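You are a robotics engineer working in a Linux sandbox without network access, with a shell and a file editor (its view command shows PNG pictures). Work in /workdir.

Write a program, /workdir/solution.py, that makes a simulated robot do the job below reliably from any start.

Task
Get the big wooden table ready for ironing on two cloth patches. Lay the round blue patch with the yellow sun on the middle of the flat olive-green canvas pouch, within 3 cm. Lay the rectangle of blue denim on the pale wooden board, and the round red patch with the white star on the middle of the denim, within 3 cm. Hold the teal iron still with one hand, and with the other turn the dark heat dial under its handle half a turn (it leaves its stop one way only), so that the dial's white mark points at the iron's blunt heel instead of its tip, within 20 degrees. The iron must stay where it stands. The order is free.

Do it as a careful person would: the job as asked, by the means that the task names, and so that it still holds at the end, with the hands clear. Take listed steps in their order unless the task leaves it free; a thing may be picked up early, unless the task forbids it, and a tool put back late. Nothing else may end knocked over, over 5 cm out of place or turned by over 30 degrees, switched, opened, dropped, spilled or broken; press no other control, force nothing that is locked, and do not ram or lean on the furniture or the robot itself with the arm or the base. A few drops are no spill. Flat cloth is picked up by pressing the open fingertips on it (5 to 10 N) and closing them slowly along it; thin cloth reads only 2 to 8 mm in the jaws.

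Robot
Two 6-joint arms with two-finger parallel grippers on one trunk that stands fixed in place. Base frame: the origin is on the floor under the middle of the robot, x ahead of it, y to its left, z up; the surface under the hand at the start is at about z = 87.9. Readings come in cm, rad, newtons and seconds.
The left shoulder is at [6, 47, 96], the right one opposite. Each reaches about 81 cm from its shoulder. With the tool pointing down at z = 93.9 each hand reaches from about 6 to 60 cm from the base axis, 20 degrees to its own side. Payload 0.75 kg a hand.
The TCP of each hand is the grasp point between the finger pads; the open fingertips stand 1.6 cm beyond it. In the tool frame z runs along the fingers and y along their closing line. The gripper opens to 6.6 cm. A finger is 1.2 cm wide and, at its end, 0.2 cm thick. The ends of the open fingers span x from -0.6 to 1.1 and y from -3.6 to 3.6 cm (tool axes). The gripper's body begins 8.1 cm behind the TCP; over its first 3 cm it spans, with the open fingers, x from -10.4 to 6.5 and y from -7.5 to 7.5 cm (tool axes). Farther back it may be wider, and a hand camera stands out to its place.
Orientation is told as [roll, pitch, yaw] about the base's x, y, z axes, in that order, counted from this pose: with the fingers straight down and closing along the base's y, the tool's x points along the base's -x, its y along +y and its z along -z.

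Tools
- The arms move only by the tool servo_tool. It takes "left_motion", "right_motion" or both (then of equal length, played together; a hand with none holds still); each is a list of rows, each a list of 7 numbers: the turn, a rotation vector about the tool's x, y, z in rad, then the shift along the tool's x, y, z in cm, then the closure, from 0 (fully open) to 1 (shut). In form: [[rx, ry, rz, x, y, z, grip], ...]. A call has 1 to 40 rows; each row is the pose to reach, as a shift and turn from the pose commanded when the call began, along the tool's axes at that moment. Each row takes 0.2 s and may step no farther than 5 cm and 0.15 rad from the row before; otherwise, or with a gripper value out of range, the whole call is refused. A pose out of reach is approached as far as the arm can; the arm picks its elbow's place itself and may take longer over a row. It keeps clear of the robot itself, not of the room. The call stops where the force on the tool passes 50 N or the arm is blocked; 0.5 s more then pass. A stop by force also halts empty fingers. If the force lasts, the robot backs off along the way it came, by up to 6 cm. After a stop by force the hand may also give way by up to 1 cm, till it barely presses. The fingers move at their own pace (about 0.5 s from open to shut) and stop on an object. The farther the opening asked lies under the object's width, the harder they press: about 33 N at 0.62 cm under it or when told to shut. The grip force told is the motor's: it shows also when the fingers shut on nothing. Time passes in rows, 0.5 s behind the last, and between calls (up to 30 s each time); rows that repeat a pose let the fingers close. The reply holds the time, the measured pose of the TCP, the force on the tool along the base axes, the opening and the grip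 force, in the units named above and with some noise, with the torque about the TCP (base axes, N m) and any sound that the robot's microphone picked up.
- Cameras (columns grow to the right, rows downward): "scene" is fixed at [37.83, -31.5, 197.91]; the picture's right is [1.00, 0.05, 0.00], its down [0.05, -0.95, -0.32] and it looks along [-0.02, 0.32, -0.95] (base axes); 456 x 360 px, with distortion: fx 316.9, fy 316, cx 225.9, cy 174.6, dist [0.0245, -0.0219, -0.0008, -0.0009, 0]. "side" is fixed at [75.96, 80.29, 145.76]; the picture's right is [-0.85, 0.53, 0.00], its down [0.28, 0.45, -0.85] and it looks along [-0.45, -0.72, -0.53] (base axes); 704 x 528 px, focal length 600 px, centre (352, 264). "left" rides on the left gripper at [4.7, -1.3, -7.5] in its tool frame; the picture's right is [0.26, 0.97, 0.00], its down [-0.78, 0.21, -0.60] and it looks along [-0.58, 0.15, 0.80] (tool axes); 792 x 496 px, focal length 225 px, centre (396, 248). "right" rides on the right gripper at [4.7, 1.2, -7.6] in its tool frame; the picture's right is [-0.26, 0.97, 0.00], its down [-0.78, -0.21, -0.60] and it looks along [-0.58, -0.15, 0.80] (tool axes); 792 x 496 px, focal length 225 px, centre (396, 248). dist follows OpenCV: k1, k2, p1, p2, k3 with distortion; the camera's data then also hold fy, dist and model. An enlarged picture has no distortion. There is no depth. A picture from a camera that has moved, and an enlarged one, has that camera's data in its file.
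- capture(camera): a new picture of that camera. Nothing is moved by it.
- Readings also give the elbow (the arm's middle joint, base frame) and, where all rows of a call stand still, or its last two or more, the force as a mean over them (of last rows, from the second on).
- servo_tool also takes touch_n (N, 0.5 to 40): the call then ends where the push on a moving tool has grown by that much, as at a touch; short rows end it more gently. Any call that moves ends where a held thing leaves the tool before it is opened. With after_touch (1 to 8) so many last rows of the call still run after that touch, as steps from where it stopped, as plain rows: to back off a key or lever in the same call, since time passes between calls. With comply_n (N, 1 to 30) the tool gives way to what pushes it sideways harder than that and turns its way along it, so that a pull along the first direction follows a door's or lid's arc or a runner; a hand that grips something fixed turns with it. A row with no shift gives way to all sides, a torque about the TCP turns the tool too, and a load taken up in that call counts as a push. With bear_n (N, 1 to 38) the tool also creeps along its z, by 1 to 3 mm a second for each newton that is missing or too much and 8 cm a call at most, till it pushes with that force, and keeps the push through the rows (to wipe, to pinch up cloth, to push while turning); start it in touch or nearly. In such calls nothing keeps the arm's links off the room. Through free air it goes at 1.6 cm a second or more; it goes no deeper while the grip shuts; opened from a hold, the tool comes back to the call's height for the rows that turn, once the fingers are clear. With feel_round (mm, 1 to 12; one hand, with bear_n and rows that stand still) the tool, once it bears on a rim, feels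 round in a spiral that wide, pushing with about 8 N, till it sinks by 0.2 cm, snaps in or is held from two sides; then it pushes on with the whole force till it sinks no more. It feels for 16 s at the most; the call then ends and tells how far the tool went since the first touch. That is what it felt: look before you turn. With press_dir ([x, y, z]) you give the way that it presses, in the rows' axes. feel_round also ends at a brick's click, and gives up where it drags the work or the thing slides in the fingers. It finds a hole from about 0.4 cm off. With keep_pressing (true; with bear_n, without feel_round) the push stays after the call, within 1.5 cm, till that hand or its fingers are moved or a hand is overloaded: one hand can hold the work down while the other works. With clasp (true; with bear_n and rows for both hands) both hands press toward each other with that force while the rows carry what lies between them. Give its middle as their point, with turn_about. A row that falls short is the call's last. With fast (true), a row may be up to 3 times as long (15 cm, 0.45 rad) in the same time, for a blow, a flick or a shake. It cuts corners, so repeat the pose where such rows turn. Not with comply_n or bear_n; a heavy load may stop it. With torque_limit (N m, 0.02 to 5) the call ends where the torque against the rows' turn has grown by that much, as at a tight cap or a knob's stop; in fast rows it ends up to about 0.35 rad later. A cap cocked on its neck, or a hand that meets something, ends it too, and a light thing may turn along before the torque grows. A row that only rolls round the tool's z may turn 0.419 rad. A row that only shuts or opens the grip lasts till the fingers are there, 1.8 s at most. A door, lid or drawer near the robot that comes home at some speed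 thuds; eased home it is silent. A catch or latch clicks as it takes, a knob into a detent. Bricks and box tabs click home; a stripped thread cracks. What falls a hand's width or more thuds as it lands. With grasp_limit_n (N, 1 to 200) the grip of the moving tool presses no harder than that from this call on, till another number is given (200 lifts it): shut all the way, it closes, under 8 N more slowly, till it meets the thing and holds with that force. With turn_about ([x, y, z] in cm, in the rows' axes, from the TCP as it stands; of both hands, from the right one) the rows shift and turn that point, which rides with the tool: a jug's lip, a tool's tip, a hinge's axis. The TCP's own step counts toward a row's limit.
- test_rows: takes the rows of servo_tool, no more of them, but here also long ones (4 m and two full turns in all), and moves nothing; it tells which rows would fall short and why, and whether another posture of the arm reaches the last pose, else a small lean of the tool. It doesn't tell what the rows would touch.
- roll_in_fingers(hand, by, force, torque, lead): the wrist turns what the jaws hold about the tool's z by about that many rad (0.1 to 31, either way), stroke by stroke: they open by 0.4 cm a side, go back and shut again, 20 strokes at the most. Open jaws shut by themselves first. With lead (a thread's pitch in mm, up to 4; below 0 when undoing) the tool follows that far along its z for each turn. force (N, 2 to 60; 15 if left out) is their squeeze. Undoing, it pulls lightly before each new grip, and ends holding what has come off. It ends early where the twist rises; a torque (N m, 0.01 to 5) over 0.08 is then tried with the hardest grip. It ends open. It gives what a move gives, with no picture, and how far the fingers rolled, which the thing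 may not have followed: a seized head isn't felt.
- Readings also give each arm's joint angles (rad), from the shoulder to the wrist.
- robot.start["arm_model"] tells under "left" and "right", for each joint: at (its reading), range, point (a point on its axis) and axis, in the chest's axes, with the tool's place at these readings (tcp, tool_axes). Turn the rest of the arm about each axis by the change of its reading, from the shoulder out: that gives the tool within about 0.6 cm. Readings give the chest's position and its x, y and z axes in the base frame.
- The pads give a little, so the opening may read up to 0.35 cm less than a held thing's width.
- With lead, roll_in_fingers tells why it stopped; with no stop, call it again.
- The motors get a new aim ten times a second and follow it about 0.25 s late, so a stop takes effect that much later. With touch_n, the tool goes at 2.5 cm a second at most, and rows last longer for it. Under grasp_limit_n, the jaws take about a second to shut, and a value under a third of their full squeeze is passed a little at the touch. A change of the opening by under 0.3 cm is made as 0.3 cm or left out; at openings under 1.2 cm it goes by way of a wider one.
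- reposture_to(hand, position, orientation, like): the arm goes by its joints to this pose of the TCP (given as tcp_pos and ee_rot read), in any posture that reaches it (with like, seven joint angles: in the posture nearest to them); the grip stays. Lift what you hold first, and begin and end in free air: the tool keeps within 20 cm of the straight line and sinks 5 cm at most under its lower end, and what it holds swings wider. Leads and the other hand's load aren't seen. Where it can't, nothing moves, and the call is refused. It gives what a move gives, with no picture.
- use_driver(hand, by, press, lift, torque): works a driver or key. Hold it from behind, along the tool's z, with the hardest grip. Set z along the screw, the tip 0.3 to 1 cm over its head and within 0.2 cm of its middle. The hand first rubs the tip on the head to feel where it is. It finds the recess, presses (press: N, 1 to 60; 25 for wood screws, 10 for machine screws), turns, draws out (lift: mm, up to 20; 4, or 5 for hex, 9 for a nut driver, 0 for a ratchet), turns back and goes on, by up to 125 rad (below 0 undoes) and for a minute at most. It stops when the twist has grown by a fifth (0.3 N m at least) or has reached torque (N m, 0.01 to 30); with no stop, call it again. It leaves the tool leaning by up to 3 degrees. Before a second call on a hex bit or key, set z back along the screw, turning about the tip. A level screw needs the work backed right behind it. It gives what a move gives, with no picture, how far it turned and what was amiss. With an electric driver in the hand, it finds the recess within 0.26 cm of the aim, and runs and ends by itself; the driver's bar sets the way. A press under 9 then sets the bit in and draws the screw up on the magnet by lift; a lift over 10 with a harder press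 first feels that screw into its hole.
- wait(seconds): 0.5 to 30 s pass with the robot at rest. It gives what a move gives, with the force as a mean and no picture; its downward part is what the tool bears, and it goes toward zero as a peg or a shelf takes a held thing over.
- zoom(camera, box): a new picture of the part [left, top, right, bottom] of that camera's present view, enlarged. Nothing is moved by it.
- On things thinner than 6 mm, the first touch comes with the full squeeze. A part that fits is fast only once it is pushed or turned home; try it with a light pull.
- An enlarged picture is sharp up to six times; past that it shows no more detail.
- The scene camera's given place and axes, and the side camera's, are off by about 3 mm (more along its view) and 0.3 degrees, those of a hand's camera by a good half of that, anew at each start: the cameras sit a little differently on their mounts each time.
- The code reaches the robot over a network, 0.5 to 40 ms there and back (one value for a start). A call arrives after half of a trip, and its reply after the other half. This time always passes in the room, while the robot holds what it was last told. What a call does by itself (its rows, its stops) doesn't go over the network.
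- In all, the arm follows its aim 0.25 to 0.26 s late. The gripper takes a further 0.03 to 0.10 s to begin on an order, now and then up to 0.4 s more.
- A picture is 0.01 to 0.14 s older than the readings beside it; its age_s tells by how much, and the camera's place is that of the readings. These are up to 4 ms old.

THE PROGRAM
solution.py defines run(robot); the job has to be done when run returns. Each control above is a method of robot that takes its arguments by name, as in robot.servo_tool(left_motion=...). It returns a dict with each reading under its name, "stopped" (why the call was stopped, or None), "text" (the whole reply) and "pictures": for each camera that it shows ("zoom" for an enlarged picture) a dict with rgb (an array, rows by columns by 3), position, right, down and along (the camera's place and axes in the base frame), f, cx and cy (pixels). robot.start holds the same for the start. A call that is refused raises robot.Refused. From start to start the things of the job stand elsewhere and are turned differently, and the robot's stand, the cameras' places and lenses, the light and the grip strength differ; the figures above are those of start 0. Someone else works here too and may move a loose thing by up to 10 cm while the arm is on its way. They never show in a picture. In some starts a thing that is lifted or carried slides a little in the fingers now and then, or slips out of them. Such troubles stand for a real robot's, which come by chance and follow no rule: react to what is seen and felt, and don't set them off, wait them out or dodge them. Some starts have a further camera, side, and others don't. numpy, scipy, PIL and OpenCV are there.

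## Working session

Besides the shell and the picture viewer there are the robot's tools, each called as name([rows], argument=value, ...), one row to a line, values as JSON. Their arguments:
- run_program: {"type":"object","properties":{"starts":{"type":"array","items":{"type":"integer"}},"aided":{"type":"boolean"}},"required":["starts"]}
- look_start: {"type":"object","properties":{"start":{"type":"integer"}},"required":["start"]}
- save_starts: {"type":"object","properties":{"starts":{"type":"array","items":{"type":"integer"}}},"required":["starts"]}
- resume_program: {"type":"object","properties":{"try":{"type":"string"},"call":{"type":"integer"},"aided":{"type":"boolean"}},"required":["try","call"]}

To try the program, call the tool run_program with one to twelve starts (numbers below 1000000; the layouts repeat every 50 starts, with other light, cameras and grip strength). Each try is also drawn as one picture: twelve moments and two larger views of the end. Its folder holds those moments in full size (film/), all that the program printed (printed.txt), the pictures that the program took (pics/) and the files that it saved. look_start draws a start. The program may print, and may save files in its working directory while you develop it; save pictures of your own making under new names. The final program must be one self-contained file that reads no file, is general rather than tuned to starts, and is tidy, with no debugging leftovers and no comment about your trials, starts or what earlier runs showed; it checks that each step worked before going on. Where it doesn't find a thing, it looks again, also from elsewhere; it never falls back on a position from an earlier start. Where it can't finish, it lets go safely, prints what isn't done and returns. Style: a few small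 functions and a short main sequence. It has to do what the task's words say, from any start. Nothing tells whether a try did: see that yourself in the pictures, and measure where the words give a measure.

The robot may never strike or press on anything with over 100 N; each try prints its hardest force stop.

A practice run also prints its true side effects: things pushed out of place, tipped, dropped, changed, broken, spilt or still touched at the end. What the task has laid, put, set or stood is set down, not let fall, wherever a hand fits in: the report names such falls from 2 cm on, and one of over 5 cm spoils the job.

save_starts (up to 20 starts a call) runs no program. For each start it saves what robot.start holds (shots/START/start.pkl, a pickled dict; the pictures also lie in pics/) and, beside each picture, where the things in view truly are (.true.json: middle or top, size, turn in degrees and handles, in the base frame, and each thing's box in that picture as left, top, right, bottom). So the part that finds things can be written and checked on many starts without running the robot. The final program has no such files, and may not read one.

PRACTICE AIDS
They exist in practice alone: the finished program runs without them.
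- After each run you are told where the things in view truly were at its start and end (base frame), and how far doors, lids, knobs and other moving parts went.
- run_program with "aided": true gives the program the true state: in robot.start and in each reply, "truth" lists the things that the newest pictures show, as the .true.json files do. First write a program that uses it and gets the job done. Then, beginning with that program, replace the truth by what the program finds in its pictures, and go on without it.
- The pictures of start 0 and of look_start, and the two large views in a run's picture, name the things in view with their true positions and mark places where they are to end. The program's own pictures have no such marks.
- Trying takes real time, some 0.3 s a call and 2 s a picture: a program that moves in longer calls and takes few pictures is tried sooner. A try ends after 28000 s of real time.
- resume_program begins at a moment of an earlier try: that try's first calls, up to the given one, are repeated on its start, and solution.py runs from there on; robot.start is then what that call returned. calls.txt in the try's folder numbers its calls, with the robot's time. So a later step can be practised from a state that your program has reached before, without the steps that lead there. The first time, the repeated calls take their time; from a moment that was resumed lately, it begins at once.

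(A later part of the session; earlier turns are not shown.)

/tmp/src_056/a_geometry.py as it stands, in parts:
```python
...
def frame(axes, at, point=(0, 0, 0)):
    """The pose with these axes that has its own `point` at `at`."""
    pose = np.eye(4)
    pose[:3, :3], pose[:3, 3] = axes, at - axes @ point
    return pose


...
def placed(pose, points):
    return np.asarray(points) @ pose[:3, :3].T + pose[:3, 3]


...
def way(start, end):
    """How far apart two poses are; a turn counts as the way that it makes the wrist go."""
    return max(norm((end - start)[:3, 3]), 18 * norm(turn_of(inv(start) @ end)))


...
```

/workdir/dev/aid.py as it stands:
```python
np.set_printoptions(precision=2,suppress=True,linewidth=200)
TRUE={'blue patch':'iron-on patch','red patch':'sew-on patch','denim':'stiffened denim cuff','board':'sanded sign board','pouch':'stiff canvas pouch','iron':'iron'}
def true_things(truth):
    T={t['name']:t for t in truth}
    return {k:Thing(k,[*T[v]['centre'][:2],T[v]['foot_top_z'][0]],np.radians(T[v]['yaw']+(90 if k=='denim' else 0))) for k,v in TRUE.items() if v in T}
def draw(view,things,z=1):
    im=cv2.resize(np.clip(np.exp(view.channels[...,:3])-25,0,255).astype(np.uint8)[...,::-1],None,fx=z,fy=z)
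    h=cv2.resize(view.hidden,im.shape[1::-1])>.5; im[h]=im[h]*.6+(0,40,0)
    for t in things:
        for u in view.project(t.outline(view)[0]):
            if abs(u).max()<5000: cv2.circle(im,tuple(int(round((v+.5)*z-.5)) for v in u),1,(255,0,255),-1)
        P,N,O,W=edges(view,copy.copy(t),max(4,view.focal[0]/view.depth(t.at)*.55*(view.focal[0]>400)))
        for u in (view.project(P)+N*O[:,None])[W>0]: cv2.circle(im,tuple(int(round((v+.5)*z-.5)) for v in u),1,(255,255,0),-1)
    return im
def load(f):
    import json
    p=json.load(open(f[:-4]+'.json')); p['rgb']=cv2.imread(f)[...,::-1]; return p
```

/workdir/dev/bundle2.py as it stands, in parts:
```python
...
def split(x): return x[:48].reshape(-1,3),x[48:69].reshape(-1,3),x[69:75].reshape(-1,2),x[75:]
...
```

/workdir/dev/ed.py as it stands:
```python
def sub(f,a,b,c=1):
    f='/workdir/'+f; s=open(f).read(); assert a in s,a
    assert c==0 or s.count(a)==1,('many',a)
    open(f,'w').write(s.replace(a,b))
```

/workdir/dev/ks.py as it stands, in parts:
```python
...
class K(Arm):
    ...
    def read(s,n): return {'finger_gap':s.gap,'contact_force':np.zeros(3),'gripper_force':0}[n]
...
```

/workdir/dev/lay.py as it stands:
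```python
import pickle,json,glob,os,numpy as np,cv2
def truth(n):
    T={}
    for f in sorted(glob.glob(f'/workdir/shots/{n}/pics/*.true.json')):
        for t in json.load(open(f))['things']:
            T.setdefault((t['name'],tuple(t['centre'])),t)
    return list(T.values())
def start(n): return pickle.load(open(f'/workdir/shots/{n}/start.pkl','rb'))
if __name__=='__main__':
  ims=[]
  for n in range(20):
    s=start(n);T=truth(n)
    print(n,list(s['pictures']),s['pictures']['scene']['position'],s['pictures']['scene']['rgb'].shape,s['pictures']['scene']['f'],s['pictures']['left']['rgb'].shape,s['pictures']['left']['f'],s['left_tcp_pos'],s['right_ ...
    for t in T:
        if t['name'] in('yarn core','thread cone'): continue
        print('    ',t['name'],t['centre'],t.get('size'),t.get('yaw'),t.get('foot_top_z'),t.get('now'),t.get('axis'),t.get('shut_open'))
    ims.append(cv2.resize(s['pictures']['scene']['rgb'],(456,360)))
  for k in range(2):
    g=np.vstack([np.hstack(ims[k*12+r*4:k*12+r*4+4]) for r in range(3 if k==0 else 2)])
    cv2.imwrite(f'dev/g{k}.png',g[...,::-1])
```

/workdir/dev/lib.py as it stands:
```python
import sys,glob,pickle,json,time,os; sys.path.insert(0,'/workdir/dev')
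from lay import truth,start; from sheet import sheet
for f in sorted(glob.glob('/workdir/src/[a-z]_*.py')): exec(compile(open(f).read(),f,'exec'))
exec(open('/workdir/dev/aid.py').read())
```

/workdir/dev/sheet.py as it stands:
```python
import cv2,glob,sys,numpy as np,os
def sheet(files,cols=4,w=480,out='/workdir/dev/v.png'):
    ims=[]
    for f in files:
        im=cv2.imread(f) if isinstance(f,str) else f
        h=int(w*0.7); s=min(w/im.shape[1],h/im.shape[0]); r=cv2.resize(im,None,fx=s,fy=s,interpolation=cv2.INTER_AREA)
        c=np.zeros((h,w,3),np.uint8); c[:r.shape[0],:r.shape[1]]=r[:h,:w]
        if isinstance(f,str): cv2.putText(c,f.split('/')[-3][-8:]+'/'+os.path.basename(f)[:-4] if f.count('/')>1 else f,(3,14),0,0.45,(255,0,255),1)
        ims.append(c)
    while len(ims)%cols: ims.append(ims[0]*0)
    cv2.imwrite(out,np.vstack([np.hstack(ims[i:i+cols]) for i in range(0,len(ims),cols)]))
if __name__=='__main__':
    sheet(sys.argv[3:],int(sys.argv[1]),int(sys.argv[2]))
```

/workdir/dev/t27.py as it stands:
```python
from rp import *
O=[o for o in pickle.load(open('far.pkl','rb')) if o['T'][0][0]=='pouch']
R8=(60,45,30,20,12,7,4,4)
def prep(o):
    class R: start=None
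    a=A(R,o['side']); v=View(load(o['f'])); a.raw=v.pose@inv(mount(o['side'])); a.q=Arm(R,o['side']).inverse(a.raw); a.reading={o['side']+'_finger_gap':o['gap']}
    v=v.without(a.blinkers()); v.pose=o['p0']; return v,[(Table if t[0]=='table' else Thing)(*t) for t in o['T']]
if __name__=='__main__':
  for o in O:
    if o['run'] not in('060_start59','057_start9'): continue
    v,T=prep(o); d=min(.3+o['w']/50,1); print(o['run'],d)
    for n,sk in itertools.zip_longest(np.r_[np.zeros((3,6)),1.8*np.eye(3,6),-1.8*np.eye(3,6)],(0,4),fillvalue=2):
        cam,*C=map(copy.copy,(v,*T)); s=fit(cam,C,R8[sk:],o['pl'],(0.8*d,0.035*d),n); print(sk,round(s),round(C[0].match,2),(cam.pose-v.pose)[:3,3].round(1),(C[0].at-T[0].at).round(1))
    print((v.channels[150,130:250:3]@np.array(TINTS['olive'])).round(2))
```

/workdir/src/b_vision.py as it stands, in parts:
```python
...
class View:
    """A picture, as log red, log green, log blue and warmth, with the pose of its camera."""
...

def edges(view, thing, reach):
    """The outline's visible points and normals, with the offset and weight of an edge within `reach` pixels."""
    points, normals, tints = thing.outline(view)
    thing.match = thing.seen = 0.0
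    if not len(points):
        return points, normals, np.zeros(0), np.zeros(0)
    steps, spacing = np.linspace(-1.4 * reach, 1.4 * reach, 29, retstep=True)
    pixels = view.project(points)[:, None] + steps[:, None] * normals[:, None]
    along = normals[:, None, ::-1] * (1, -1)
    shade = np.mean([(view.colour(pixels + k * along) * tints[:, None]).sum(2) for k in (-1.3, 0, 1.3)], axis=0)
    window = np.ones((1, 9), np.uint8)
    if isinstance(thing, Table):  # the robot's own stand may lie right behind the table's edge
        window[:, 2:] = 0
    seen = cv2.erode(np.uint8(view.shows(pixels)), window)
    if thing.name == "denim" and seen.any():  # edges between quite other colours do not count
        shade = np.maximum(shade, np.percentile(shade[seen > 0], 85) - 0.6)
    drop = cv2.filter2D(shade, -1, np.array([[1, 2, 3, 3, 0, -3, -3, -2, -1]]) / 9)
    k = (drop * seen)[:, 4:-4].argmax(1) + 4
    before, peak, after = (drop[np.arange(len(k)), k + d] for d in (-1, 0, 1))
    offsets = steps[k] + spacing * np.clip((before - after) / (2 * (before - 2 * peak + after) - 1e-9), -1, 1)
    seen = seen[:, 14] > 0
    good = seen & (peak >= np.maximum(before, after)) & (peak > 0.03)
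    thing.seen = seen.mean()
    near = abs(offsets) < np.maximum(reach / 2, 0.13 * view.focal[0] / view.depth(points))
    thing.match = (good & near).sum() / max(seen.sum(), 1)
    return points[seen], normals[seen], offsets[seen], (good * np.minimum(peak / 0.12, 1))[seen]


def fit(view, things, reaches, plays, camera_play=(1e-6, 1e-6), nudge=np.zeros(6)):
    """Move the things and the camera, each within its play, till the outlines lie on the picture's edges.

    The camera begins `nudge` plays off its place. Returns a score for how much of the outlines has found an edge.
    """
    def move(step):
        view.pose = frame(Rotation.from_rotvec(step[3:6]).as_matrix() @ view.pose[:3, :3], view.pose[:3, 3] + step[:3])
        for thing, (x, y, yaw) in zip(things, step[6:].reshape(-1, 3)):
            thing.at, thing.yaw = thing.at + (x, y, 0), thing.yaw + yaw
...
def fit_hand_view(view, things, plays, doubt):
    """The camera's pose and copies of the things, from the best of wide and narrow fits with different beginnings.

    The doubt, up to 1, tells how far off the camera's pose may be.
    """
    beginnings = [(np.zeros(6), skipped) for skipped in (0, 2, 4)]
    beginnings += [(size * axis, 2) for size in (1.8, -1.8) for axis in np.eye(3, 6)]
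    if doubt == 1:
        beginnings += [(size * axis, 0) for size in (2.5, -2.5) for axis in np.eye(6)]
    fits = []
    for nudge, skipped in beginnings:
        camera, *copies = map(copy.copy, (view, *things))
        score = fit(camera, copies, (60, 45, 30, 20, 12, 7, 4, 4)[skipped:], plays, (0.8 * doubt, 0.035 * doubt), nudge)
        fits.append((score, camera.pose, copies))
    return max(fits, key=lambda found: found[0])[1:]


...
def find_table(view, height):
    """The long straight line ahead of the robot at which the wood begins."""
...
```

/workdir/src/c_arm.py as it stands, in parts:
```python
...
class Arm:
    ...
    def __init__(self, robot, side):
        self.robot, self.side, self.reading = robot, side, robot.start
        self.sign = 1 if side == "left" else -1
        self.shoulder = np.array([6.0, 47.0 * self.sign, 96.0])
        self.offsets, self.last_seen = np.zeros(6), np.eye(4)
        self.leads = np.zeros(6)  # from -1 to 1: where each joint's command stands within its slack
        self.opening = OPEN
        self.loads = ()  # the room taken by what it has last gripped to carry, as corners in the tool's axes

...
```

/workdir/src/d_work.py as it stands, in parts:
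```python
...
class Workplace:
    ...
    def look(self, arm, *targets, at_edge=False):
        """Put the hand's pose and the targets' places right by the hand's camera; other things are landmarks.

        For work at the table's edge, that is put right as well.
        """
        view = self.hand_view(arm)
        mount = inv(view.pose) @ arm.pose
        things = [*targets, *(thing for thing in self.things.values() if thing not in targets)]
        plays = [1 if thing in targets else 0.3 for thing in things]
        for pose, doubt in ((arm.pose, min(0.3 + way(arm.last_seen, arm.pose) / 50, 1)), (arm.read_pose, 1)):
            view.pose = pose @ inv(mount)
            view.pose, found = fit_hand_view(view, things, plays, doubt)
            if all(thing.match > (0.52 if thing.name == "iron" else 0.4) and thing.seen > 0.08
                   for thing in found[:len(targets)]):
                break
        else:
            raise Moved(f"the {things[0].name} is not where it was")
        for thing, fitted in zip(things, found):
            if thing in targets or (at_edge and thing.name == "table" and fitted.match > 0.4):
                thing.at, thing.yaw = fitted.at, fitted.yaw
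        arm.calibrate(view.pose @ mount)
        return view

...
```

```bash
cd /workdir/dev; cat > t28.py <<'EOF'
from t27 import *
import lib
e0=lib.edges
def one(a):
    i,seed=a; o=O[i]; v,T=prep(o); d=min(.3+o['w']/50,1); out=[]
    p0=v.pose; e=np.random.default_rng(seed*100+i).normal(size=6)*np.repeat((0.33,0.013),3)*(seed>0)
    v.pose=frame(Rotation.from_rotvec(e[3:]).as_matrix()@p0[:3,:3],p0[:3,3]+e[:3])
    for least in(0,7,10,14):
        lib.edges=lambda view,thing,reach:e0(view,thing,max(reach,least) if thing.name=='pouch' else reach)
        p,C=fit_hand_view(v,T,o['pl'],d); out.append((norm(placed(inv(p),C[0].top)-placed(inv(p0),T[0].top)),C[0].match))
    return out
if __name__=='__main__':
    A_=[(i,s) for i in range(len(O)) for s in range(4)]; E=np.array(Pool(2).map(one,A_,1)); print(len(E))
    for k in range(4): print(np.percentile(E[:,k,0],[50,75,90,95,100]).round(2),np.percentile(E[:,k,1],[0,5,50]).round(2),[(O[a[0]]['run'],round(e,1)) for a,e in zip(A_,E[:,k,0]) if e>1.2])
EOF
OMP_NUM_THREADS=1 python3 t28.py
```

```text
112
[0.51 0.75 1.   1.68 2.29] [0.51 0.88 0.96] [('060_start59', np.float64(2.3)), ('060_start59', np.float64(2.3)), ('060_start67', np.float64(1.3)), ('060_start67', np.float64(1.3)), ('060_start67', np.float64(1.3)), ('060_start67', np.float64(1.3)), ('057_start9', np.float64(2.2)), ('057_start9', np.float64(2.2)), ('057_start9', np.float64(2.3)), ('057_start9', np.float64(2.2))]
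[0.5  0.75 1.   1.68 2.32] [0.76 0.9  0.98] [('060_start59', np.float64(2.3)), ('060_start59', np.float64(2.3)), ('060_start67', np.float64(1.3)), ('060_start67', np.float64(1.3)), ('060_start67', np.float64(1.3)), ('060_start67', np.float64(1.2)), ('057_start9', np.float64(2.2)), ('057_start9', np.float64(2.2)), ('057_start9', np.float64(2.3)), ('057_start9', np.float64(2.2))]
[0.52 0.75 1.01 1.69 2.34] [0.87 0.88 0.97] [('060_start59', np.float64(2.3)), ('060_start59', np.float64(2.3)), ('060_start67', np.float64(1.3)), ('060_start67', np.float64(1.3)), ('060_start67', np.float64(1.3)), ('060_start67', np.float64(1.2)), ('057_start9', np.float64(2.2)), ('057_start9', np.float64(2.2)), ('057_start9', np.float64(2.3)), ('057_start9', np.float64(2.2))]
[0.49 0.75 0.99 1.69 2.38] [0.74 0.81 0.93] [('060_start59', np.float64(2.3)), ('060_start59', np.float64(2.3)), ('060_start67', np.float64(1.3)), ('060_start67', np.float64(1.3)), ('060_start67', np.float64(1.3)), ('060_start67', np.float64(1.3)), ('057_start9', np.float64(2.2)), ('057_start9', np.float64(2.2)), ('057_start9', np.float64(2.4)), ('057_start9', np.float64(2.2))]
```

```bash
cd /workdir/dev; cat > t28.py <<'EOF'
from t27 import *
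import lib,re
src=open('/workdir/src/b_vision.py').read(); src=src[src.index('def edges'):src.index('def fit(')]
VAR=[(0,9),(0,.3),(0,.2),(8,.3),(8,.2)]
def one(a):
    i,seed=a; o=O[i]; v,T=prep(o); d=min(.3+o['w']/50,1); out=[]
    p0=v.pose; e=np.random.default_rng(seed*100+i).normal(size=6)*np.repeat((0.33,0.013),3)*(seed>0)
    v.pose=frame(Rotation.from_rotvec(e[3:]).as_matrix()@p0[:3,:3],p0[:3,3]+e[:3])
    for least,fl in VAR:
        exec(src.replace('== "denim"','in("denim","pouch")').replace('- 0.6)',f'- (0.6 if thing.name=="denim" else {fl}))').replace('    steps, sp',f'    reach=max(reach,{least}*(thing.name=="pouch"))\n    steps, sp'),lib.__dict__)
        p,C=fit_hand_view(v,T,o['pl'],d); out.append((norm(placed(inv(p),C[0].top)-placed(inv(p0),T[0].top)),C[0].match))
    return out
if __name__=='__main__':
    A_=[(i,s) for i in range(len(O)) for s in range(3)]; E=np.array(Pool(2).map(one,A_,1)); print(len(E))
    for k in range(len(VAR)): print(VAR[k],np.percentile(E[:,k,0],[50,75,90,95,100]).round(2),np.percentile(E[:,k,1],[0,5,50]).round(2),*[f"{O[a[0]]['run']}:{e:.1f}" for a,e in zip(A_,E[:,k,0]) if e>1.2])
EOF
OMP_NUM_THREADS=1 python3 t28.py
```

```text
84
(0, 9) [0.51 0.75 1.02 2.04 2.29] [0.51 0.89 0.97] 060_start59:2.3 060_start59:2.3 060_start67:1.3 060_start67:1.3 060_start67:1.3 057_start9:2.2 057_start9:2.2 057_start9:2.3
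(0, 0.3) [0.5  0.75 1.11 2.02 2.28] [0.7  0.76 0.93] 060_start59:2.3 060_start59:2.3 060_start67:1.3 057_start9:2.1 057_start9:2.2 057_start9:2.3
(0, 0.2) [0.53 0.74 0.91 1.09 2.26] [0.   0.46 0.61] 060_start59:2.3 060_start59:1.5
(8, 0.3) [0.5  0.75 1.1  2.02 2.3 ] [0.74 0.8  0.95] 059_start2:1.2 060_start59:2.3 060_start59:2.3 060_start67:1.3 057_start9:2.1 057_start9:2.2 057_start9:2.3
(8, 0.2) [0.54 0.74 0.96 1.1  2.26] [0.01 0.48 0.61] 060_start59:2.3 060_start59:1.5
```

```bash
cd /workdir/dev; cat > t29.py <<'EOF'
from t27 import *
O=[o for o in pickle.load(open('far.pkl','rb')) if o['w']<99]
CAP=(0.5,0.65,1)
def one(i):
    o=O[i]; v,T=prep(o); out=[]
    for cap in CAP:
        p,C=fit_hand_view(v,T,o['pl'],min(.3+o['w']/50,cap)); out.append((norm(placed(inv(p),C[0].top)-placed(inv(v.pose),T[0].top)) if T[0].name!='table' else 0,C[0].match,way(p,o['p']),norm(C[0].at-T[0].at)))
    return out
if __name__=='__main__':
    E=np.array(Pool(2).map(one,range(len(O)),1)); print(len(E))
    for k in range(len(CAP)): print(CAP[k],np.percentile(E[:,k,0],[50,75,90,95,100]).round(2),np.percentile(E[:,k,1],[0,5,50]).round(2),np.percentile(E[:,k,2],[50,95,100]).round(2))
    for o,e in zip(O,E):
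        if e[:,2].max()>.6 or o['bad']: print(o['run'],o['k'],o['T'][0][0],'BAD'*o['bad'],*e.round(2))
EOF
OMP_NUM_THREADS=1 python3 t29.py
```

```text
293
0.5 [0.63 0.93 1.22 1.39 2.07] [0.   0.73 0.99] [0.1  0.37 1.09]
0.65 [0.63 0.94 1.23 1.4  2.07] [0.   0.74 0.99] [0.05 0.31 0.77]
1 [0.63 0.95 1.26 1.42 2.29] [0.   0.74 0.99] [0.01 0.29 0.89]
059_start121 063 denim BAD [0.13 0.01 0.   0.06] [0.13 0.01 0.   0.06] [0.13 0.01 0.   0.06]
059_start2 048 blue patch BAD [0.25 0.   0.01 0.  ] [0.25 0.   0.01 0.  ] [0.25 0.   0.01 0.  ]
059_start2 075 denim  [1.12 1.   0.64 0.43] [1.13 1.   0.52 0.33] [1.14 1.   0.   0.05]
059_start2 091 red patch  [0.62 0.77 0.6  0.1 ] [1.09 0.75 0.05 0.15] [1.1  0.75 0.04 0.16]
059_start50 048 blue patch BAD [0.46 0.03 0.01 0.45] [0.46 0.03 0.01 0.45] [0.46 0.03 0.01 0.45]
059_start54 094 red patch  [0.7  0.89 1.09 0.15] [0.95 0.97 0.02 0.3 ] [0.95 0.97 0.   0.3 ]
059_start62 074 denim BAD [0.18 0.01 0.   0.15] [0.18 0.01 0.   0.15] [0.18 0.01 0.   0.15]
059_start65 090 red patch  [0.79 0.53 0.7  0.43] [0.88 0.76 0.17 0.27] [0.89 0.78 0.16 0.27]
060_start59 053 pouch  [0.93 0.93 0.71 0.48] [0.91 0.93 0.73 0.42] [2.29 0.93 0.53 1.94]
060_start74 064 denim BAD [0.17 0.03 0.   0.04] [0.17 0.03 0.   0.04] [0.17 0.03 0.   0.04]
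060_start77 071 denim BAD [0.15 0.   0.   0.1 ] [0.15 0.   0.   0.1 ] [0.15 0.   0.   0.1 ]
060_start79 082 board  [0.75 0.99 0.51 0.27] [0.79 0.99 0.55 0.25] [0.86 0.99 0.64 0.22]
057_start9 031 pouch  [0.82 0.92 0.73 0.41] [0.8  0.92 0.77 0.34] [2.18 0.92 0.89 2.04]
```

```bash
cd /workdir; python3 - <<'EOF'
import sys; sys.path.insert(0,'dev')
from ed import sub
sub('src/d_work.py','''        for pose, doubt in ((arm.pose, min(0.3 + way(arm.last_seen, arm.pose) / 50, 1)), (arm.read_pose, 1)):
''','''        guesses = [] if arm.last_seen is None else [(arm.pose, min(0.3 + way(arm.last_seen, arm.pose) / 50, 0.65))]
        for pose, doubt in (*guesses, (arm.read_pose, 1)):
''')
sub('src/c_arm.py','np.zeros(6), np.eye(4)','np.zeros(6), None')
sub('src/b_vision.py','''        score = fit(camera, copies, (60, 45, 30, 20, 12, 7, 4, 4)[skipped:], plays, (0.8 * doubt, 0.035 * doubt), nudge)
''','''        score = fit(camera, copies, reaches[skipped:], plays, (0.8 * doubt, 0.035 * doubt), nudge)
''')
sub('src/b_vision.py','''    fits = []
    for nudge''','''    reaches, fits = (60, 45, 30, 20, 12, 7, 4, 4), []
    for nudge''')
EOF
grep -n last_seen src/*; dev/mk m6
```

```text
src/c_arm.py:39:        self.offsets, self.last_seen = np.zeros(6), None
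src/c_arm.py:74:        self.last_seen = seen
src/d_work.py:100:        guesses = [] if arm.last_seen is None else [(arm.pose, min(0.3 + way(arm.last_seen, arm.pose) / 50, 0.65))]
1343 solution.py
```

run_program(starts=[61,109,101,103,106,108,113,114,118,123,125,126], aided=true)

```text
start 61: the program ran to its end; ended at 527 s after 289 calls; force stops 0; side effects: none; picture: runs/061_start61/film.png
truly, at the start (base frame, cm): iron-on patch middle [39.3, 49.8, 89.1], turned -78.0 degrees; stiff canvas pouch middle [52.7, 39.7, 90.0], turned -176.0 degrees; stiffened denim cuff middle [37.0, -20.9, 89.1], turned -132.0 degrees; sanded sign board middle [52.9, -15.3, 90.0], turned -91.0 degrees; sew-on patch middle [36.1, -6.6, 89.1], turned 52.0 degrees; iron middle [45.8, 6.7, 96.5], turned -9.0 degrees; iron heat dial middle [47.3, 6.5, 96.9], turned to 0.0 degrees (shut 0.0, open 270.0); thread cone middle [68.3, -44.6, 94.7], turned -142.0 degrees
truly, at the end (base frame, cm): iron-on patch middle [53.5, 40.0, 91.1], turned -84.0 degrees; stiff canvas pouch middle [52.7, 39.7, 90.0], turned -176.0 degrees; stiffened denim cuff middle [53.6, -15.5, 91.1], turned -92.0 degrees; sanded sign board middle [52.9, -15.3, 90.0], turned -91.0 degrees; sew-on patch middle [54.1, -15.9, 91.4], turned 35.0 degrees; iron middle [46.1, 6.6, 96.5], turned -11.0 degrees; iron heat dial middle [47.6, 6.3, 96.9], turned to 180.0 degrees (shut 0.0, open 270.0)
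truly, parts that move: iron heat dial turns from 0 (shut) to 270 (open) degrees: 0 at the start, 0 to 180 on the way, 180 at the end; yarn winder crank turns from 0 (shut) to 360 (open) degrees: 0 at the start, 0 to 0 on the way, 0 at the end; yarn winder spindle turns from 0 (shut) to 360 (open) degrees: 0 at the start, 0 to 0 on the way, 0 at the end
The table is ready for ironing.

start 109: the program ran to its end; ended at 569 s after 308 calls; force stops 0; side effects: none; picture: runs/061_start109/film.png
truly, at the start (base frame, cm): iron-on patch middle [36.8, 36.1, 87.8], turned -38.0 degrees; stiff canvas pouch middle [53.4, 33.3, 88.7], turned 91.0 degrees; stiffened denim cuff middle [39.8, -38.4, 87.8], turned 134.0 degrees; sanded sign board middle [55.5, -25.3, 88.7], turned -90.0 degrees; sew-on patch middle [32.3, -6.2, 87.8], turned -176.0 degrees; iron middle [46.8, 6.9, 95.2], turned 75.0 degrees; iron heat dial middle [47.2, 8.3, 95.6], turned to 0.0 degrees (shut 0.0, open 270.0)
truly, at the end (base frame, cm): iron-on patch middle [53.7, 33.1, 89.8], turned -36.0 degrees; stiff canvas pouch middle [53.4, 33.3, 88.7], turned 91.0 degrees; stiffened denim cuff middle [55.2, -25.8, 89.8], turned 127.0 degrees; sanded sign board middle [55.5, -25.3, 88.7], turned -90.0 degrees; sew-on patch middle [55.2, -26.3, 90.1], turned 156.0 degrees; iron middle [46.8, 6.9, 95.2], turned 74.0 degrees; iron heat dial middle [47.2, 8.4, 95.6], turned to 180.3 degrees (shut 0.0, open 270.0)
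truly, parts that move: iron heat dial turns from 0 (shut) to 270 (open) degrees: 0 at the start, 0 to 180.7 on the way, 180.3 at the end; yarn winder crank turns from 0 (shut) to 360 (open) degrees: 0 at the start, 0 to 0 on the way, 0 at the end; yarn winder spindle turns from 0 (shut) to 360 (open) degrees: 0 at the start, 0 to 0 on the way, 0 at the end; bobbin winder power switch turns from 0 (shut) to 90 (open) degrees: 0 at the start, 0 to 0 on the way, 0 at the end
The table is ready for ironing.

start 101: the program ran to its end; ended at 577 s after 318 calls; force stops 0; side effects: none; picture: runs/061_start101/film.png
truly, at the start (base frame, cm): iron-on patch middle [38.5, 37.0, 88.7], turned 4.0 degrees; stiff canvas pouch middle [55.0, 40.5, 89.5], turned 42.0 degrees; stiffened denim cuff middle [32.6, -41.9, 88.7], turned 114.0 degrees; sanded sign board middle [50.7, -30.8, 89.5], turned 81.0 degrees; sew-on patch middle [34.9, -8.7, 88.7], turned -23.0 degrees; iron middle [48.3, 6.0, 96.1], turned -15.0 degrees; iron heat dial middle [49.7, 5.7, 96.4], turned to 0.0 degrees (shut 0.0, open 270.0)
truly, at the end (base frame, cm): iron-on patch middle [55.9, 40.9, 90.7], turned 8.0 degrees; stiff canvas pouch middle [55.0, 40.5, 89.5], turned 42.0 degrees; stiffened denim cuff middle [50.0, -31.0, 90.7], turned 115.0 degrees; sanded sign board middle [50.8, -30.8, 89.5], turned 81.0 degrees; sew-on patch middle [50.3, -31.1, 91.0], turned -82.0 degrees; iron middle [48.3, 5.7, 96.1], turned -17.0 degrees; iron heat dial middle [49.7, 5.3, 96.4], turned to 179.7 degrees (shut 0.0, open 270.0)
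truly, parts that move: iron heat dial turns from 0 (shut) to 270 (open) degrees: 0 at the start, 0 to 179.7 on the way, 179.7 at the end; foil press ram slides from 0 (shut) to 61 (open) mm: -0 at the start, -0 to -0 on the way, -0 at the end; bobbin winder start button slides from 0 (shut) to 4 (open) mm: -0 at the start, -0 to -0 on the way, -0 at the end; bobbin winder power switch turns from 0 (shut) to 90 (open) degrees: 0 at the start, 0 to 0 on the way, 0 at the end; yarn winder crank turns from 0 (shut) to 360 (open) degrees: 0 at the start, 0 to 0 on the way, 0 at the end
Setback: the blue patch is not where it was.
The table is ready for ironing.

start 103: the program ran to its end; ended at 617 s after 344 calls; force stops 0; side effects: none; picture: runs/061_start103/film.png
truly, at the start (base frame, cm): iron-on patch middle [46.1, 27.6, 87.2], turned -58.0 degrees; stiff canvas pouch middle [59.3, 35.0, 88.1], turned -91.0 degrees; stiffened denim cuff middle [42.2, -32.6, 87.2], turned -89.0 degrees; sanded sign board middle [56.9, -31.6, 88.1], turned -96.0 degrees; sew-on patch middle [44.7, -18.6, 87.2], turned -105.0 degrees; iron middle [53.6, 2.8, 94.6], turned -145.0 degrees; iron heat dial middle [52.4, 2.0, 95.0], turned to 0.0 degrees (shut 0.0, open 270.0)
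truly, at the end (base frame, cm): iron-on patch middle [59.3, 35.3, 89.2], turned -40.0 degrees; stiff canvas pouch middle [59.3, 35.0, 88.1], turned -91.0 degrees; stiffened denim cuff middle [56.8, -32.3, 89.2], turned -66.0 degrees; sanded sign board middle [56.9, -31.6, 88.1], turned -96.0 degrees; sew-on patch middle [57.1, -32.6, 89.5], turned -166.0 degrees; iron middle [53.7, 2.7, 94.6], turned -148.0 degrees; iron heat dial middle [52.4, 1.9, 95.0], turned to 179.7 degrees (shut 0.0, open 270.0)
truly, parts that move: iron heat dial turns from 0 (shut) to 270 (open) degrees: 0 at the start, 0 to 180 on the way, 179.7 at the end
The table is ready for ironing.

start 106: the program ran to its end; ended at 547 s after 291 calls; force stops 0; side effects: none; picture: runs/061_start106/film.png
truly, at the start (base frame, cm): iron-on patch middle [32.3, 44.1, 88.2], turned -157.0 degrees; stiff canvas pouch middle [44.4, 55.4, 89.1], turned 110.0 degrees; stiffened denim cuff middle [39.5, -23.1, 88.2], turned -92.0 degrees; sanded sign board middle [53.5, -16.1, 89.1], turned -86.0 degrees; sew-on patch middle [38.0, -7.2, 88.2], turned 66.0 degrees; iron middle [44.9, 14.2, 95.6], turned -110.0 degrees; iron heat dial middle [44.4, 12.8, 96.0], turned to 0.0 degrees (shut 0.0, open 270.0); thread cone middle [65.8, 21.0, 93.8], turned 118.0 degrees
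truly, at the end (base frame, cm): iron-on patch middle [44.8, 56.2, 90.2], turned -153.0 degrees; stiff canvas pouch middle [44.4, 55.4, 89.1], turned 110.0 degrees; stiffened denim cuff middle [54.1, -16.1, 90.2], turned -90.0 degrees; sanded sign board middle [53.5, -16.1, 89.1], turned -86.0 degrees; sew-on patch middle [54.3, -17.0, 90.5], turned 46.0 degrees; iron middle [45.0, 14.3, 95.6], turned -112.0 degrees; iron heat dial middle [44.4, 12.9, 96.0], turned to 180.0 degrees (shut 0.0, open 270.0)
truly, parts that move: iron heat dial turns from 0 (shut) to 270 (open) degrees: 0 at the start, 0 to 180 on the way, 180 at the end; yarn winder crank turns from 0 (shut) to 360 (open) degrees: 0 at the start, 0 to 0 on the way, 0 at the end
The table is ready for ironing.

start 108: the program ran to its end; ended at 556 s after 299 calls; force stops 0; side effects: none; picture: runs/061_start108/film.png
truly, at the start (base frame, cm): iron-on patch middle [36.6, 39.6, 87.9], turned 145.0 degrees; stiff canvas pouch middle [48.8, 40.5, 88.8], turned 94.0 degrees; stiffened denim cuff middle [40.2, -31.2, 87.9], turned 122.0 degrees; sanded sign board middle [54.9, -14.9, 88.8], turned -86.0 degrees; sew-on patch middle [40.6, -18.3, 87.9], turned 95.0 degrees; iron middle [42.3, 9.1, 95.4], turned 8.0 degrees; iron heat dial middle [43.8, 9.3, 95.7], turned to 0.0 degrees (shut 0.0, open 270.0)
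truly, at the end (base frame, cm): iron-on patch middle [48.9, 40.4, 89.9], turned 142.0 degrees; stiff canvas pouch middle [48.8, 40.5, 88.8], turned 94.0 degrees; stiffened denim cuff middle [54.0, -14.9, 89.9], turned 129.0 degrees; sanded sign board middle [54.9, -14.9, 88.8], turned -86.0 degrees; sew-on patch middle [54.3, -14.8, 90.2], turned 83.0 degrees; iron middle [42.3, 8.9, 95.4], turned 5.0 degrees; iron heat dial middle [43.8, 9.0, 95.7], turned to 180.3 degrees (shut 0.0, open 270.0)
truly, parts that move: iron heat dial turns from 0 (shut) to 270 (open) degrees: 0 at the start, 0 to 180.7 on the way, 180.3 at the end; yarn winder crank turns from 0 (shut) to 360 (open) degrees: 0 at the start, 0 to 0 on the way, 0 at the end
The table is ready for ironing.

start 113: the program ran to its end; ended at 557 s after 304 calls; force stops 0; side effects: none; picture: runs/061_start113/film.png
truly, at the start (base frame, cm): iron-on patch middle [37.4, 35.2, 87.6], turned 41.0 degrees; stiff canvas pouch middle [54.9, 42.7, 88.5], turned -73.0 degrees; stiffened denim cuff middle [36.8, -44.7, 87.6], turned 80.0 degrees; sanded sign board middle [49.1, -26.7, 88.5], turned 65.0 degrees; sew-on patch middle [33.1, -22.6, 87.6], turned -37.0 degrees; iron middle [54.9, 5.3, 95.1], turned -103.0 degrees; iron heat dial middle [54.6, 3.8, 95.4], turned to 0.0 degrees (shut 0.0, open 270.0)
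truly, at the end (base frame, cm): iron-on patch middle [55.7, 43.2, 89.6], turned 38.0 degrees; stiff canvas pouch middle [54.9, 42.7, 88.5], turned -73.0 degrees; stiffened denim cuff middle [49.0, -27.1, 89.6], turned 129.0 degrees; sanded sign board middle [49.1, -26.7, 88.5], turned 65.0 degrees; sew-on patch middle [49.6, -27.3, 89.9], turned -64.0 degrees; iron middle [55.2, 5.3, 95.1], turned -106.0 degrees; iron heat dial middle [54.8, 3.9, 95.4], turned to 180.2 degrees (shut 0.0, open 270.0)
truly, parts that move: iron heat dial turns from 0 (shut) to 270 (open) degrees: 0 at the start, 0 to 180.5 on the way, 180.2 at the end; yarn winder crank turns from 0 (shut) to 360 (open) degrees: 0 at the start, 0 to 0 on the way, 0 at the end; yarn winder spindle turns from 0 (shut) to 360 (open) degrees: 0 at the start, 0 to 0 on the way, 0 at the end; arbor press ram slides from 0 (shut) to 61 (open) mm: -0 at the start, -0 to -0 on the way, -0 at the end
The table is ready for ironing.

start 114: the program ran to its end; ended at 743 s after 406 calls; force stops 7, the hardest at 83 N; side effects: none; picture: runs/061_start114/film.png
truly, at the start (base frame, cm): iron-on patch middle [35.1, 35.3, 87.7], turned 109.0 degrees; stiff canvas pouch middle [39.4, 49.6, 88.6], turned -113.0 degrees; stiffened denim cuff middle [27.0, -27.1, 87.7], turned -179.0 degrees; sanded sign board middle [44.9, -17.9, 88.6], turned -95.0 degrees; sew-on patch middle [29.2, -11.4, 87.7], turned -72.0 degrees; iron middle [38.0, 11.5, 95.2], turned -62.0 degrees; iron heat dial middle [38.7, 10.2, 95.5], turned to 0.0 degrees (shut 0.0, open 270.0); thread cone middle [58.3, -48.2, 93.3], turned -145.0 degrees; yarn core middle [56.9, -41.1, 90.1], turned -95.0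 degrees; yarn core middle [57.4, -35.1, 90.1], turned -95.0 degrees; yarn core middle [58.0, -29.1, 90.1], turned -95.0 degrees; thread cone middle [63.0, 16.6, 93.3], turned 109.0 degrees; thread cone middle [62.2, 7.6, 93.3], turned 22.0 degrees
truly, at the end (base frame, cm): iron-on patch middle [39.6, 50.4, 89.7], turned 166.0 degrees; stiff canvas pouch middle [39.4, 49.6, 88.6], turned -113.0 degrees; stiffened denim cuff middle [27.0, -27.1, 87.7], turned -179.0 degrees; sanded sign board middle [44.9, -17.9, 88.6], turned -95.0 degrees; sew-on patch middle [29.2, -11.4, 87.7], turned -72.0 degrees; iron middle [37.8, 11.3, 95.2], turned -62.0 degrees; iron heat dial middle [38.5, 10.0, 95.5], turned to 180.0 degrees (shut 0.0, open 270.0)
truly, parts that move: iron heat dial turns from 0 (shut) to 270 (open) degrees: 0 at the start, 0 to 184.1 on the way, 180 at the end; yarn winder crank turns from 0 (shut) to 360 (open) degrees: 0 at the start, 0 to 0 on the way, 0 at the end; yarn winder spindle turns from 0 (shut) to 360 (open) degrees: 0 at the start, 0 to 0 on the way, 0 at the end; arbor press ram slides from 0 (shut) to 61 (open) mm: -0 at the start, -0 to -0 on the way, -0 at the end
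Setback: the blue patch is not where it was.
Setback: the right arm was stopped: stopped in row 7 (right hand): the force on the tool passed its limit at 83 N (the readings are from after the stop); the commanded pose is now the measured one.
Setback: the right arm was stopped: stopped in row 7 (right hand): the force on the tool passed its limit at 61 N (the readings are from after the stop); the commanded pose is now the measured one.
Setback: the right arm was stopped: stopped in row 7 (right hand): the force on the tool passed its limit at 60 N (the readings are from after the stop); the commanded pose is now the measured one.
Setback: the right arm was stopped: stopped in row 7 (right hand): the force on the tool passed its limit at 60 N (the readings are from after the stop); the commanded pose is now the measured one.
Setback: the right arm was stopped: stopped in row 7 (right hand): the force on the tool passed its limit at 79 N (the readings are from after the stop); the commanded pose is now the measured one.
Setback: the right arm was stopped: stopped in row 7 (right hand): the force on the tool passed its limit at 61 N (the readings are from after the stop); the commanded pose is now the measured one.
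Setback: the right arm was stopped: stopped in row 7 (right hand): the force on the tool passed its limit at 70 N (the readings are from after the stop); the commanded pose is now the measured one.
Setback: the denim is not on the board.
Setback: the denim is not on the board.
Setback: the denim is not on the board.
Setback: the denim is not on the board.
Setback: the denim is not on the board.
Setback: the denim is not on the board.
Setback: the denim is not on the board.
Not done: denim, red patch.

start 118: the program ran to its end; ended at 533 s after 291 calls; force stops 0; side effects: none; picture: runs/061_start118/film.png
truly, at the start (base frame, cm): iron-on patch middle [33.4, 42.4, 87.8], turned -160.0 degrees; stiff canvas pouch middle [46.4, 56.8, 88.6], turned -6.0 degrees; stiffened denim cuff middle [33.8, -28.4, 87.8], turned 103.0 degrees; sanded sign board middle [49.7, -13.7, 88.6], turned -91.0 degrees; sew-on patch middle [34.5, -7.6, 87.8], turned -79.0 degrees; iron middle [40.5, 18.6, 95.2], turned -162.0 degrees; iron heat dial middle [39.1, 18.1, 95.5], turned to 0.0 degrees (shut 0.0, open 270.0); thread cone middle [65.1, -43.0, 93.4], turned -142.0 degrees; yarn core middle [63.2, -36.0, 90.1], turned -91.0 degrees; thread cone middle [65.5, 22.0, 93.4], turned 113.0 degrees
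truly, at the end (base frame, cm): iron-on patch middle [46.2, 57.5, 89.8], turned -92.0 degrees; stiff canvas pouch middle [46.4, 56.8, 88.6], turned -6.0 degrees; stiffened denim cuff middle [49.1, -13.8, 89.8], turned 132.0 degrees; sanded sign board middle [49.7, -13.7, 88.6], turned -91.0 degrees; sew-on patch middle [49.1, -14.2, 90.1], turned -95.0 degrees; iron middle [40.5, 18.9, 95.2], turned -161.0 degrees; iron heat dial middle [39.1, 18.4, 95.5], turned to 180.2 degrees (shut 0.0, open 270.0)
truly, parts that move: iron heat dial turns from 0 (shut) to 270 (open) degrees: 0 at the start, 0 to 180.3 on the way, 180.2 at the end; yarn winder crank turns from 0 (shut) to 360 (open) degrees: 0 at the start, 0 to 0 on the way, 0 at the end; yarn winder spindle turns from 0 (shut) to 360 (open) degrees: 0 at the start, 0 to 0 on the way, 0 at the end
The table is ready for ironing.

start 123: the program ran to its end; ended at 606 s after 343 calls; force stops 0; side effects: none; picture: runs/061_start123/film.png
truly, at the start (base frame, cm): iron-on patch middle [37.8, 31.8, 88.0], turned -146.0 degrees; stiff canvas pouch middle [46.8, 44.1, 88.8], turned -177.0 degrees; stiffened denim cuff middle [39.2, -37.1, 88.0], turned 173.0 degrees; sanded sign board middle [52.9, -27.9, 88.8], turned 89.0 degrees; sew-on patch middle [36.1, -16.3, 88.0], turned 142.0 degrees; iron middle [41.1, 9.4, 95.4], turned 79.0 degrees; iron heat dial middle [41.4, 10.9, 95.7], turned to 0.0 degrees (shut 0.0, open 270.0)
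truly, at the end (base frame, cm): iron-on patch middle [46.8, 44.1, 90.0], turned -128.0 degrees; stiff canvas pouch middle [46.8, 44.1, 88.8], turned -177.0 degrees; stiffened denim cuff middle [53.5, -28.1, 90.0], turned 178.0 degrees; sanded sign board middle [52.9, -27.9, 88.8], turned 89.0 degrees; sew-on patch middle [53.9, -28.2, 90.3], turned 119.0 degrees; iron middle [41.3, 9.4, 95.4], turned 78.0 degrees; iron heat dial middle [41.6, 10.8, 95.7], turned to 179.9 degrees (shut 0.0, open 270.0)
truly, parts that move: iron heat dial turns from 0 (shut) to 270 (open) degrees: 0 at the start, 0 to 179.9 on the way, 179.9 at the end; yarn winder crank turns from 0 (shut) to 360 (open) degrees: 0 at the start, 0 to 0 on the way, 0 at the end
The table is ready for ironing.

start 125: the program ran to its end; ended at 527 s after 280 calls; force stops 0; side effects: none; picture: runs/061_start125/film.png
truly, at the start (base frame, cm): iron-on patch middle [36.1, 32.0, 88.8], turned 63.0 degrees; stiff canvas pouch middle [47.6, 39.0, 89.6], turned 87.0 degrees; stiffened denim cuff middle [38.4, -38.4, 88.8], turned -87.0 degrees; sanded sign board middle [53.4, -25.8, 89.6], turned 98.0 degrees; sew-on patch middle [33.3, -15.8, 88.8], turned 132.0 degrees; iron middle [44.4, 5.1, 96.2], turned 20.0 degrees; iron heat dial middle [45.8, 5.6, 96.5], turned to 0.0 degrees (shut 0.0, open 270.0)
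truly, at the end (base frame, cm): iron-on patch middle [47.4, 39.3, 90.8], turned 82.0 degrees; stiff canvas pouch middle [47.6, 39.0, 89.6], turned 87.0 degrees; stiffened denim cuff middle [52.6, -26.2, 90.8], turned -51.0 degrees; sanded sign board middle [53.4, -25.8, 89.6], turned 98.0 degrees; sew-on patch middle [53.1, -26.4, 91.1], turned 96.0 degrees; iron middle [44.2, 5.7, 96.2], turned 22.0 degrees; iron heat dial middle [45.6, 6.3, 96.5], turned to 179.9 degrees (shut 0.0, open 270.0)
truly, parts that move: iron heat dial turns from 0 (shut) to 270 (open) degrees: 0 at the start, 0 to 179.9 on the way, 179.9 at the end; yarn winder crank turns from 0 (shut) to 360 (open) degrees: 0 at the start, 0 to 0 on the way, 0 at the end; bobbin winder start button slides from 0 (shut) to 4 (open) mm: -0 at the start, -0 to -0 on the way, -0 at the end
The table is ready for ironing.

start 126: the program ran to its end; ended at 547 s after 299 calls; force stops 0; side effects: none; picture: runs/061_start126/film.png
truly, at the start (base frame, cm): iron-on patch middle [31.8, 42.0, 88.2], turned 132.0 degrees; stiff canvas pouch middle [47.3, 38.8, 89.1], turned 77.0 degrees; stiffened denim cuff middle [30.2, -19.7, 88.2], turned -10.0 degrees; sanded sign board middle [45.3, -17.8, 89.1], turned 93.0 degrees; sew-on patch middle [33.5, -8.9, 88.2], turned 6.0 degrees; iron middle [39.3, 8.9, 95.6], turned 147.0 degrees; iron heat dial middle [38.0, 9.7, 96.0], turned to 0.0 degrees (shut 0.0, open 270.0); thread cone middle [61.3, -46.6, 93.8], turned -143.0 degrees; yarn core middle [59.5, -39.5, 90.6], turned -92.0 degrees; yarn core middle [59.8, -33.5, 90.6], turned -92.0 degrees; thread cone middle [62.9, 18.4, 93.8], turned 112.0 degrees; yarn core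 middle [60.0, -27.5, 90.6], turned -92.0 degrees; thread cone middle [62.5, 9.4, 93.8], turned 24.0 degrees
truly, at the end (base frame, cm): iron-on patch middle [47.3, 39.1, 90.2], turned 126.0 degrees; stiff canvas pouch middle [47.3, 38.8, 89.1], turned 77.0 degrees; stiffened denim cuff middle [45.7, -17.6, 90.2], turned 1.0 degrees; sanded sign board middle [45.3, -17.8, 89.1], turned 93.0 degrees; sew-on patch middle [46.1, -17.9, 90.5], turned -22.0 degrees; iron middle [39.4, 8.6, 95.6], turned 147.0 degrees; iron heat dial middle [38.1, 9.5, 96.0], turned to 180.2 degrees (shut 0.0, open 270.0)
truly, parts that move: iron heat dial turns from 0 (shut) to 270 (open) degrees: 0 at the start, 0 to 180.4 on the way, 180.2 at the end; yarn winder crank turns from 0 (shut) to 360 (open) degrees: 0 at the start, 0 to 0 on the way, 0 at the end; arbor press ram slides from 0 (shut) to 61 (open) mm: -0 at the start, -0 to -0 on the way, -0 at the end; yarn winder spindle turns from 0 (shut) to 360 (open) degrees: 0 at the start, 0 to 0 on the way, 0 at the end
The table is ready for ironing.
```

```bash
cd /workdir; dev/sm 061 | grep -A12 start114 | cut -c1-100; n=$(grep -n "SETBACK the right" runs/061_start114/log.txt | head -1 | cut -d: -f1); sed -n "$((n-18)),$((n+12))p" runs/061_start114/log.txt | cut -c1-230
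```

```text
== 061_start114
6 15.0 20.1 15.8 0 ? 
125 14.9 20.1 15.8 180  
138 SETBACK the blue is not where it was
144 20.5 20.1 15.8 180  
199 0.9 20.1 15.8 180  PUT blu [0.8 0.2] [2.5 3.6 1. ] 1.2
213 SETBACK the right arm was stopped: stopped in row 7 (right hand): the force on the tool passed i
218 0.9 20.1 15.8 180  
233 SETBACK the right arm was stopped: stopped in row 7 (right hand): the force on the tool passed i
238 0.9 20.1 15.8 180  
253 SETBACK the right arm was stopped: stopped in row 7 (right hand): the force on the tool passed i
258 0.9 20.1 15.8 180  
273 SETBACK the right arm was stopped: stopped in row 7 (right hand): the force on the tool passed i
199 381.9 l travel<park<survey 8 [ 0.3  1.3 -1.4  0. ] [22.46, 64.46, 115.64] F [2.9, 0.4, -7.8] gap 6.59 0.1 
        err [-0.2  0.4 -0.3] [ 47  14   0 -36   4  31]
  fit 67 | iron m0.92 s1.00 at [38.82 11.87 88.  ] 298 true [37.8, 11.3, 95.2] yaw -62.0 tilt 0 
  fit 68 | pouch m0.79 s1.00 at [40.23 50.33 88.  ] 67 true [39.4, 49.6, 88.6] yaw -113.0 tilt 0 
  fit 69 | board m1.00 s1.00 at [ 45.87 -17.39  88.  ] 85 true [44.9, -17.9, 88.6] yaw -95.0 tilt 0 
  fit 70 | denim m0.99 s1.00 at [ 28.   -26.59  88.  ] 91 true [27.0, -27.1, 87.7] yaw -179.0 tilt 0 
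  fit 71 | blue patch m0.98 s1.00 at [40.55 51.15 90.  ] 0 true [39.6, 50.4, 89.7] yaw 166.0 tilt 0 
  fit 72 | red patch m1.00 s1.00 at [ 30.19 -10.92  88.  ] 3 true [29.2, -11.4, 87.7] yaw -72.0 tilt 0 
SURVEY 0.9 20.1 15.8 180  PUT blu [0.8 0.2] [2.5 3.6 1. ] 1.2
207 386.4 r set_jaws<take_by_faces<carry_over 1 [ 0. -0.  0.  0.] [21.74, -65.45, 114.22] F [-0.2, 0.4, 5.0] gap 6.55 0.1 
208 395.2 r travel<take_by_faces<carry_over 40 [12.5 24.  12.9  0. ] [30.03, -40.27, 100.6] F [0.5, 1.2, 6.1] gap 6.55 0.1 
209 401.6 r travel<take_by_faces<carry_over 29 [ 2.6 17.8 -8.1  0. ] [18.48, -25.03, 95.64] F [0.0, 1.6, 6.4] gap 6.55 0.1 
        err [0.  0.2 0.1] [ -5  -8  -3  -1 -10  -8]
  look 73 [ 0.1 -0.2  0.6] [-1.   0.2 -0.4] denim m1.00 s1.00 at [ 28.  -26.6] 91 d0.0 true [27.0, -27.1, 87.7] yaw -179.0 tilt 0  |tab 0.5 0.7 |iro 0.7 1.0 |pou 0.8 0.7 |boa 1.0 1.0 |red 0.9 1.0 |blu 0.5 0.9
211 404.5 r glide<settle_at_edge<take_by_faces 9 [0.1 5.5 5.5 0. ] [20.05, -24.88, 88.13] F [-2.1, 3.1, 6.5] gap 6.55 0.0 
        err [0.  0.1 0.1] [ 1 -1 -3  0  3 -1]
  look 74 [-0.1 -0.1 -0. ] [ 0.1  0.1 -0.1] denim m0.99 s1.00 at [ 28.1 -26.7] 92 d0.1 true [27.0, -27.1, 87.7] yaw -179.0 tilt 0  |tab 0.4 0.7 |iro 0.6 1.0 |pou 0.5 0.6 |boa 1.0 0.7 |red 0.9 1.0 |blu 0.5 0.7
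213 406.9 r glide<settle_at_edge<take_by_faces 7 [-0.2 -3.   4.3  0. ] [23.06, -25.05, 87.92] F [-2.0, -0.9, 3.5] gap 6.55 0.4 stopped in row 7 (right hand): the force on the tool passed its limit at 83 N (the readings are from af
SETBACK the right arm was stopped: stopped in row 7 (right hand): the force on the tool passed its limit at 83 N (the readings are from after the stop); the commanded pose is now the measured one
214 409.4 r glide<withdraw<let_go 10 [-0.3 -0.7 -7.2  0. ] [17.77, -25.22, 92.09] F [2.9, -1.1, -11.1] gap 6.55 0.0  stops so far=1, the hardest at 83 N
        err [ 0.2 -0.4 -0.1] [-7 -1  8  0 -1  9]
215 410.2 r set_jaws<withdraw<let_go 1 [0. 0. 0. 0.] [17.76, -25.22, 92.09] F [2.7, -0.6, -11.6] gap 6.55 0.1  stops so far=1, the hardest at 83 N
216 410.9 l set_jaws<withdraw<let_go 1 [ 0. -0.  0.  0.] [22.45, 64.45, 115.67] F [0.1, -0.9, -0.7] gap 6.59 0.2  stops so far=1, the hardest at 83 N
217 419.8 r travel<park<survey 40 [ 25.2 -18.3   1.5   0. ] [30.06, -49.82, 105.81] F [1.5, 0.9, -9.5] gap 6.55 0.0  stops so far=1, the hardest at 83 N
218 426.8 r travel<park<survey 32 [  6.6 -18.   -1.6   0. ] [21.78, -65.22, 114.3] F [-6.4, 7.3, -11.1] gap 6.55 0.1  stops so far=1, the hardest at 83 N
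        err [-0.1 -0.6 -1.3] [-43  30  21  28  -1 -31]
  fit 75 | iron m0.92 s1.00 at [38.82 11.87 88.  ] 298 true [37.8, 11.3, 95.2] yaw -62.0 tilt 0 
  fit 76 | pouch m0.82 s1.00 at [40.22 50.34 88.  ] 67 true [39.4, 49.6, 88.6] yaw -113.0 tilt 0 
  fit 77 | board m1.00 s1.00 at [ 45.87 -17.39  88.  ] 85 true [44.9, -17.9, 88.6] yaw -95.0 tilt 0 
  fit 78 | denim m0.99 s1.00 at [ 28.   -26.59  88.  ] 91 true [27.0, -27.1, 87.7] yaw -179.0 tilt 0 
  fit 79 | blue patch m0.98 s1.00 at [40.55 51.15 90.  ] 1 true [39.6, 50.4, 89.7] yaw 166.0 tilt 0 
```

```bash
cd /workdir/dev; cat > t30.py <<'EOF'
from lib import *
run=sys.argv[1]
fs=sorted(glob.glob(f'/workdir/runs/{run}/pics/*_scene.png'),key=lambda f:int(os.path.basename(f).split('_')[0]))
for i,f in enumerate(fs[:6]):
    v=View(load(f)); t=find_table(v,88); print(os.path.basename(f),t.at,round(np.degrees(t.yaw),1),round(t.match,2),round(t.seen,2))
    cv2.imwrite(f'/tmp/s{i}.jpg',draw(v,[t],2)[100:500,100:700])
EOF
python3 t30.py 061_start114; cd ..; python3 dev/sheet.py 2 660 /tmp/s1.jpg /tmp/s4.jpg runs/061_start114/fit073.jpg runs/061_start114/fit074.jpg
```

```text
000_scene.png [31.07  0.   88.  ] 2.6 0.34 0.94
001_scene.png [31.09  0.   88.  ] 2.5 0.33 0.94
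008_scene.png [31.09  0.   88.  ] 2.5 0.31 1.0
150_scene.png [31.11  0.   88.  ] 2.5 0.37 1.0
171_scene.png [31.06  0.   88.  ] 2.6 0.34 1.0
231_scene.png [31.04  0.   88.  ] 2.6 0.34 1.0
```

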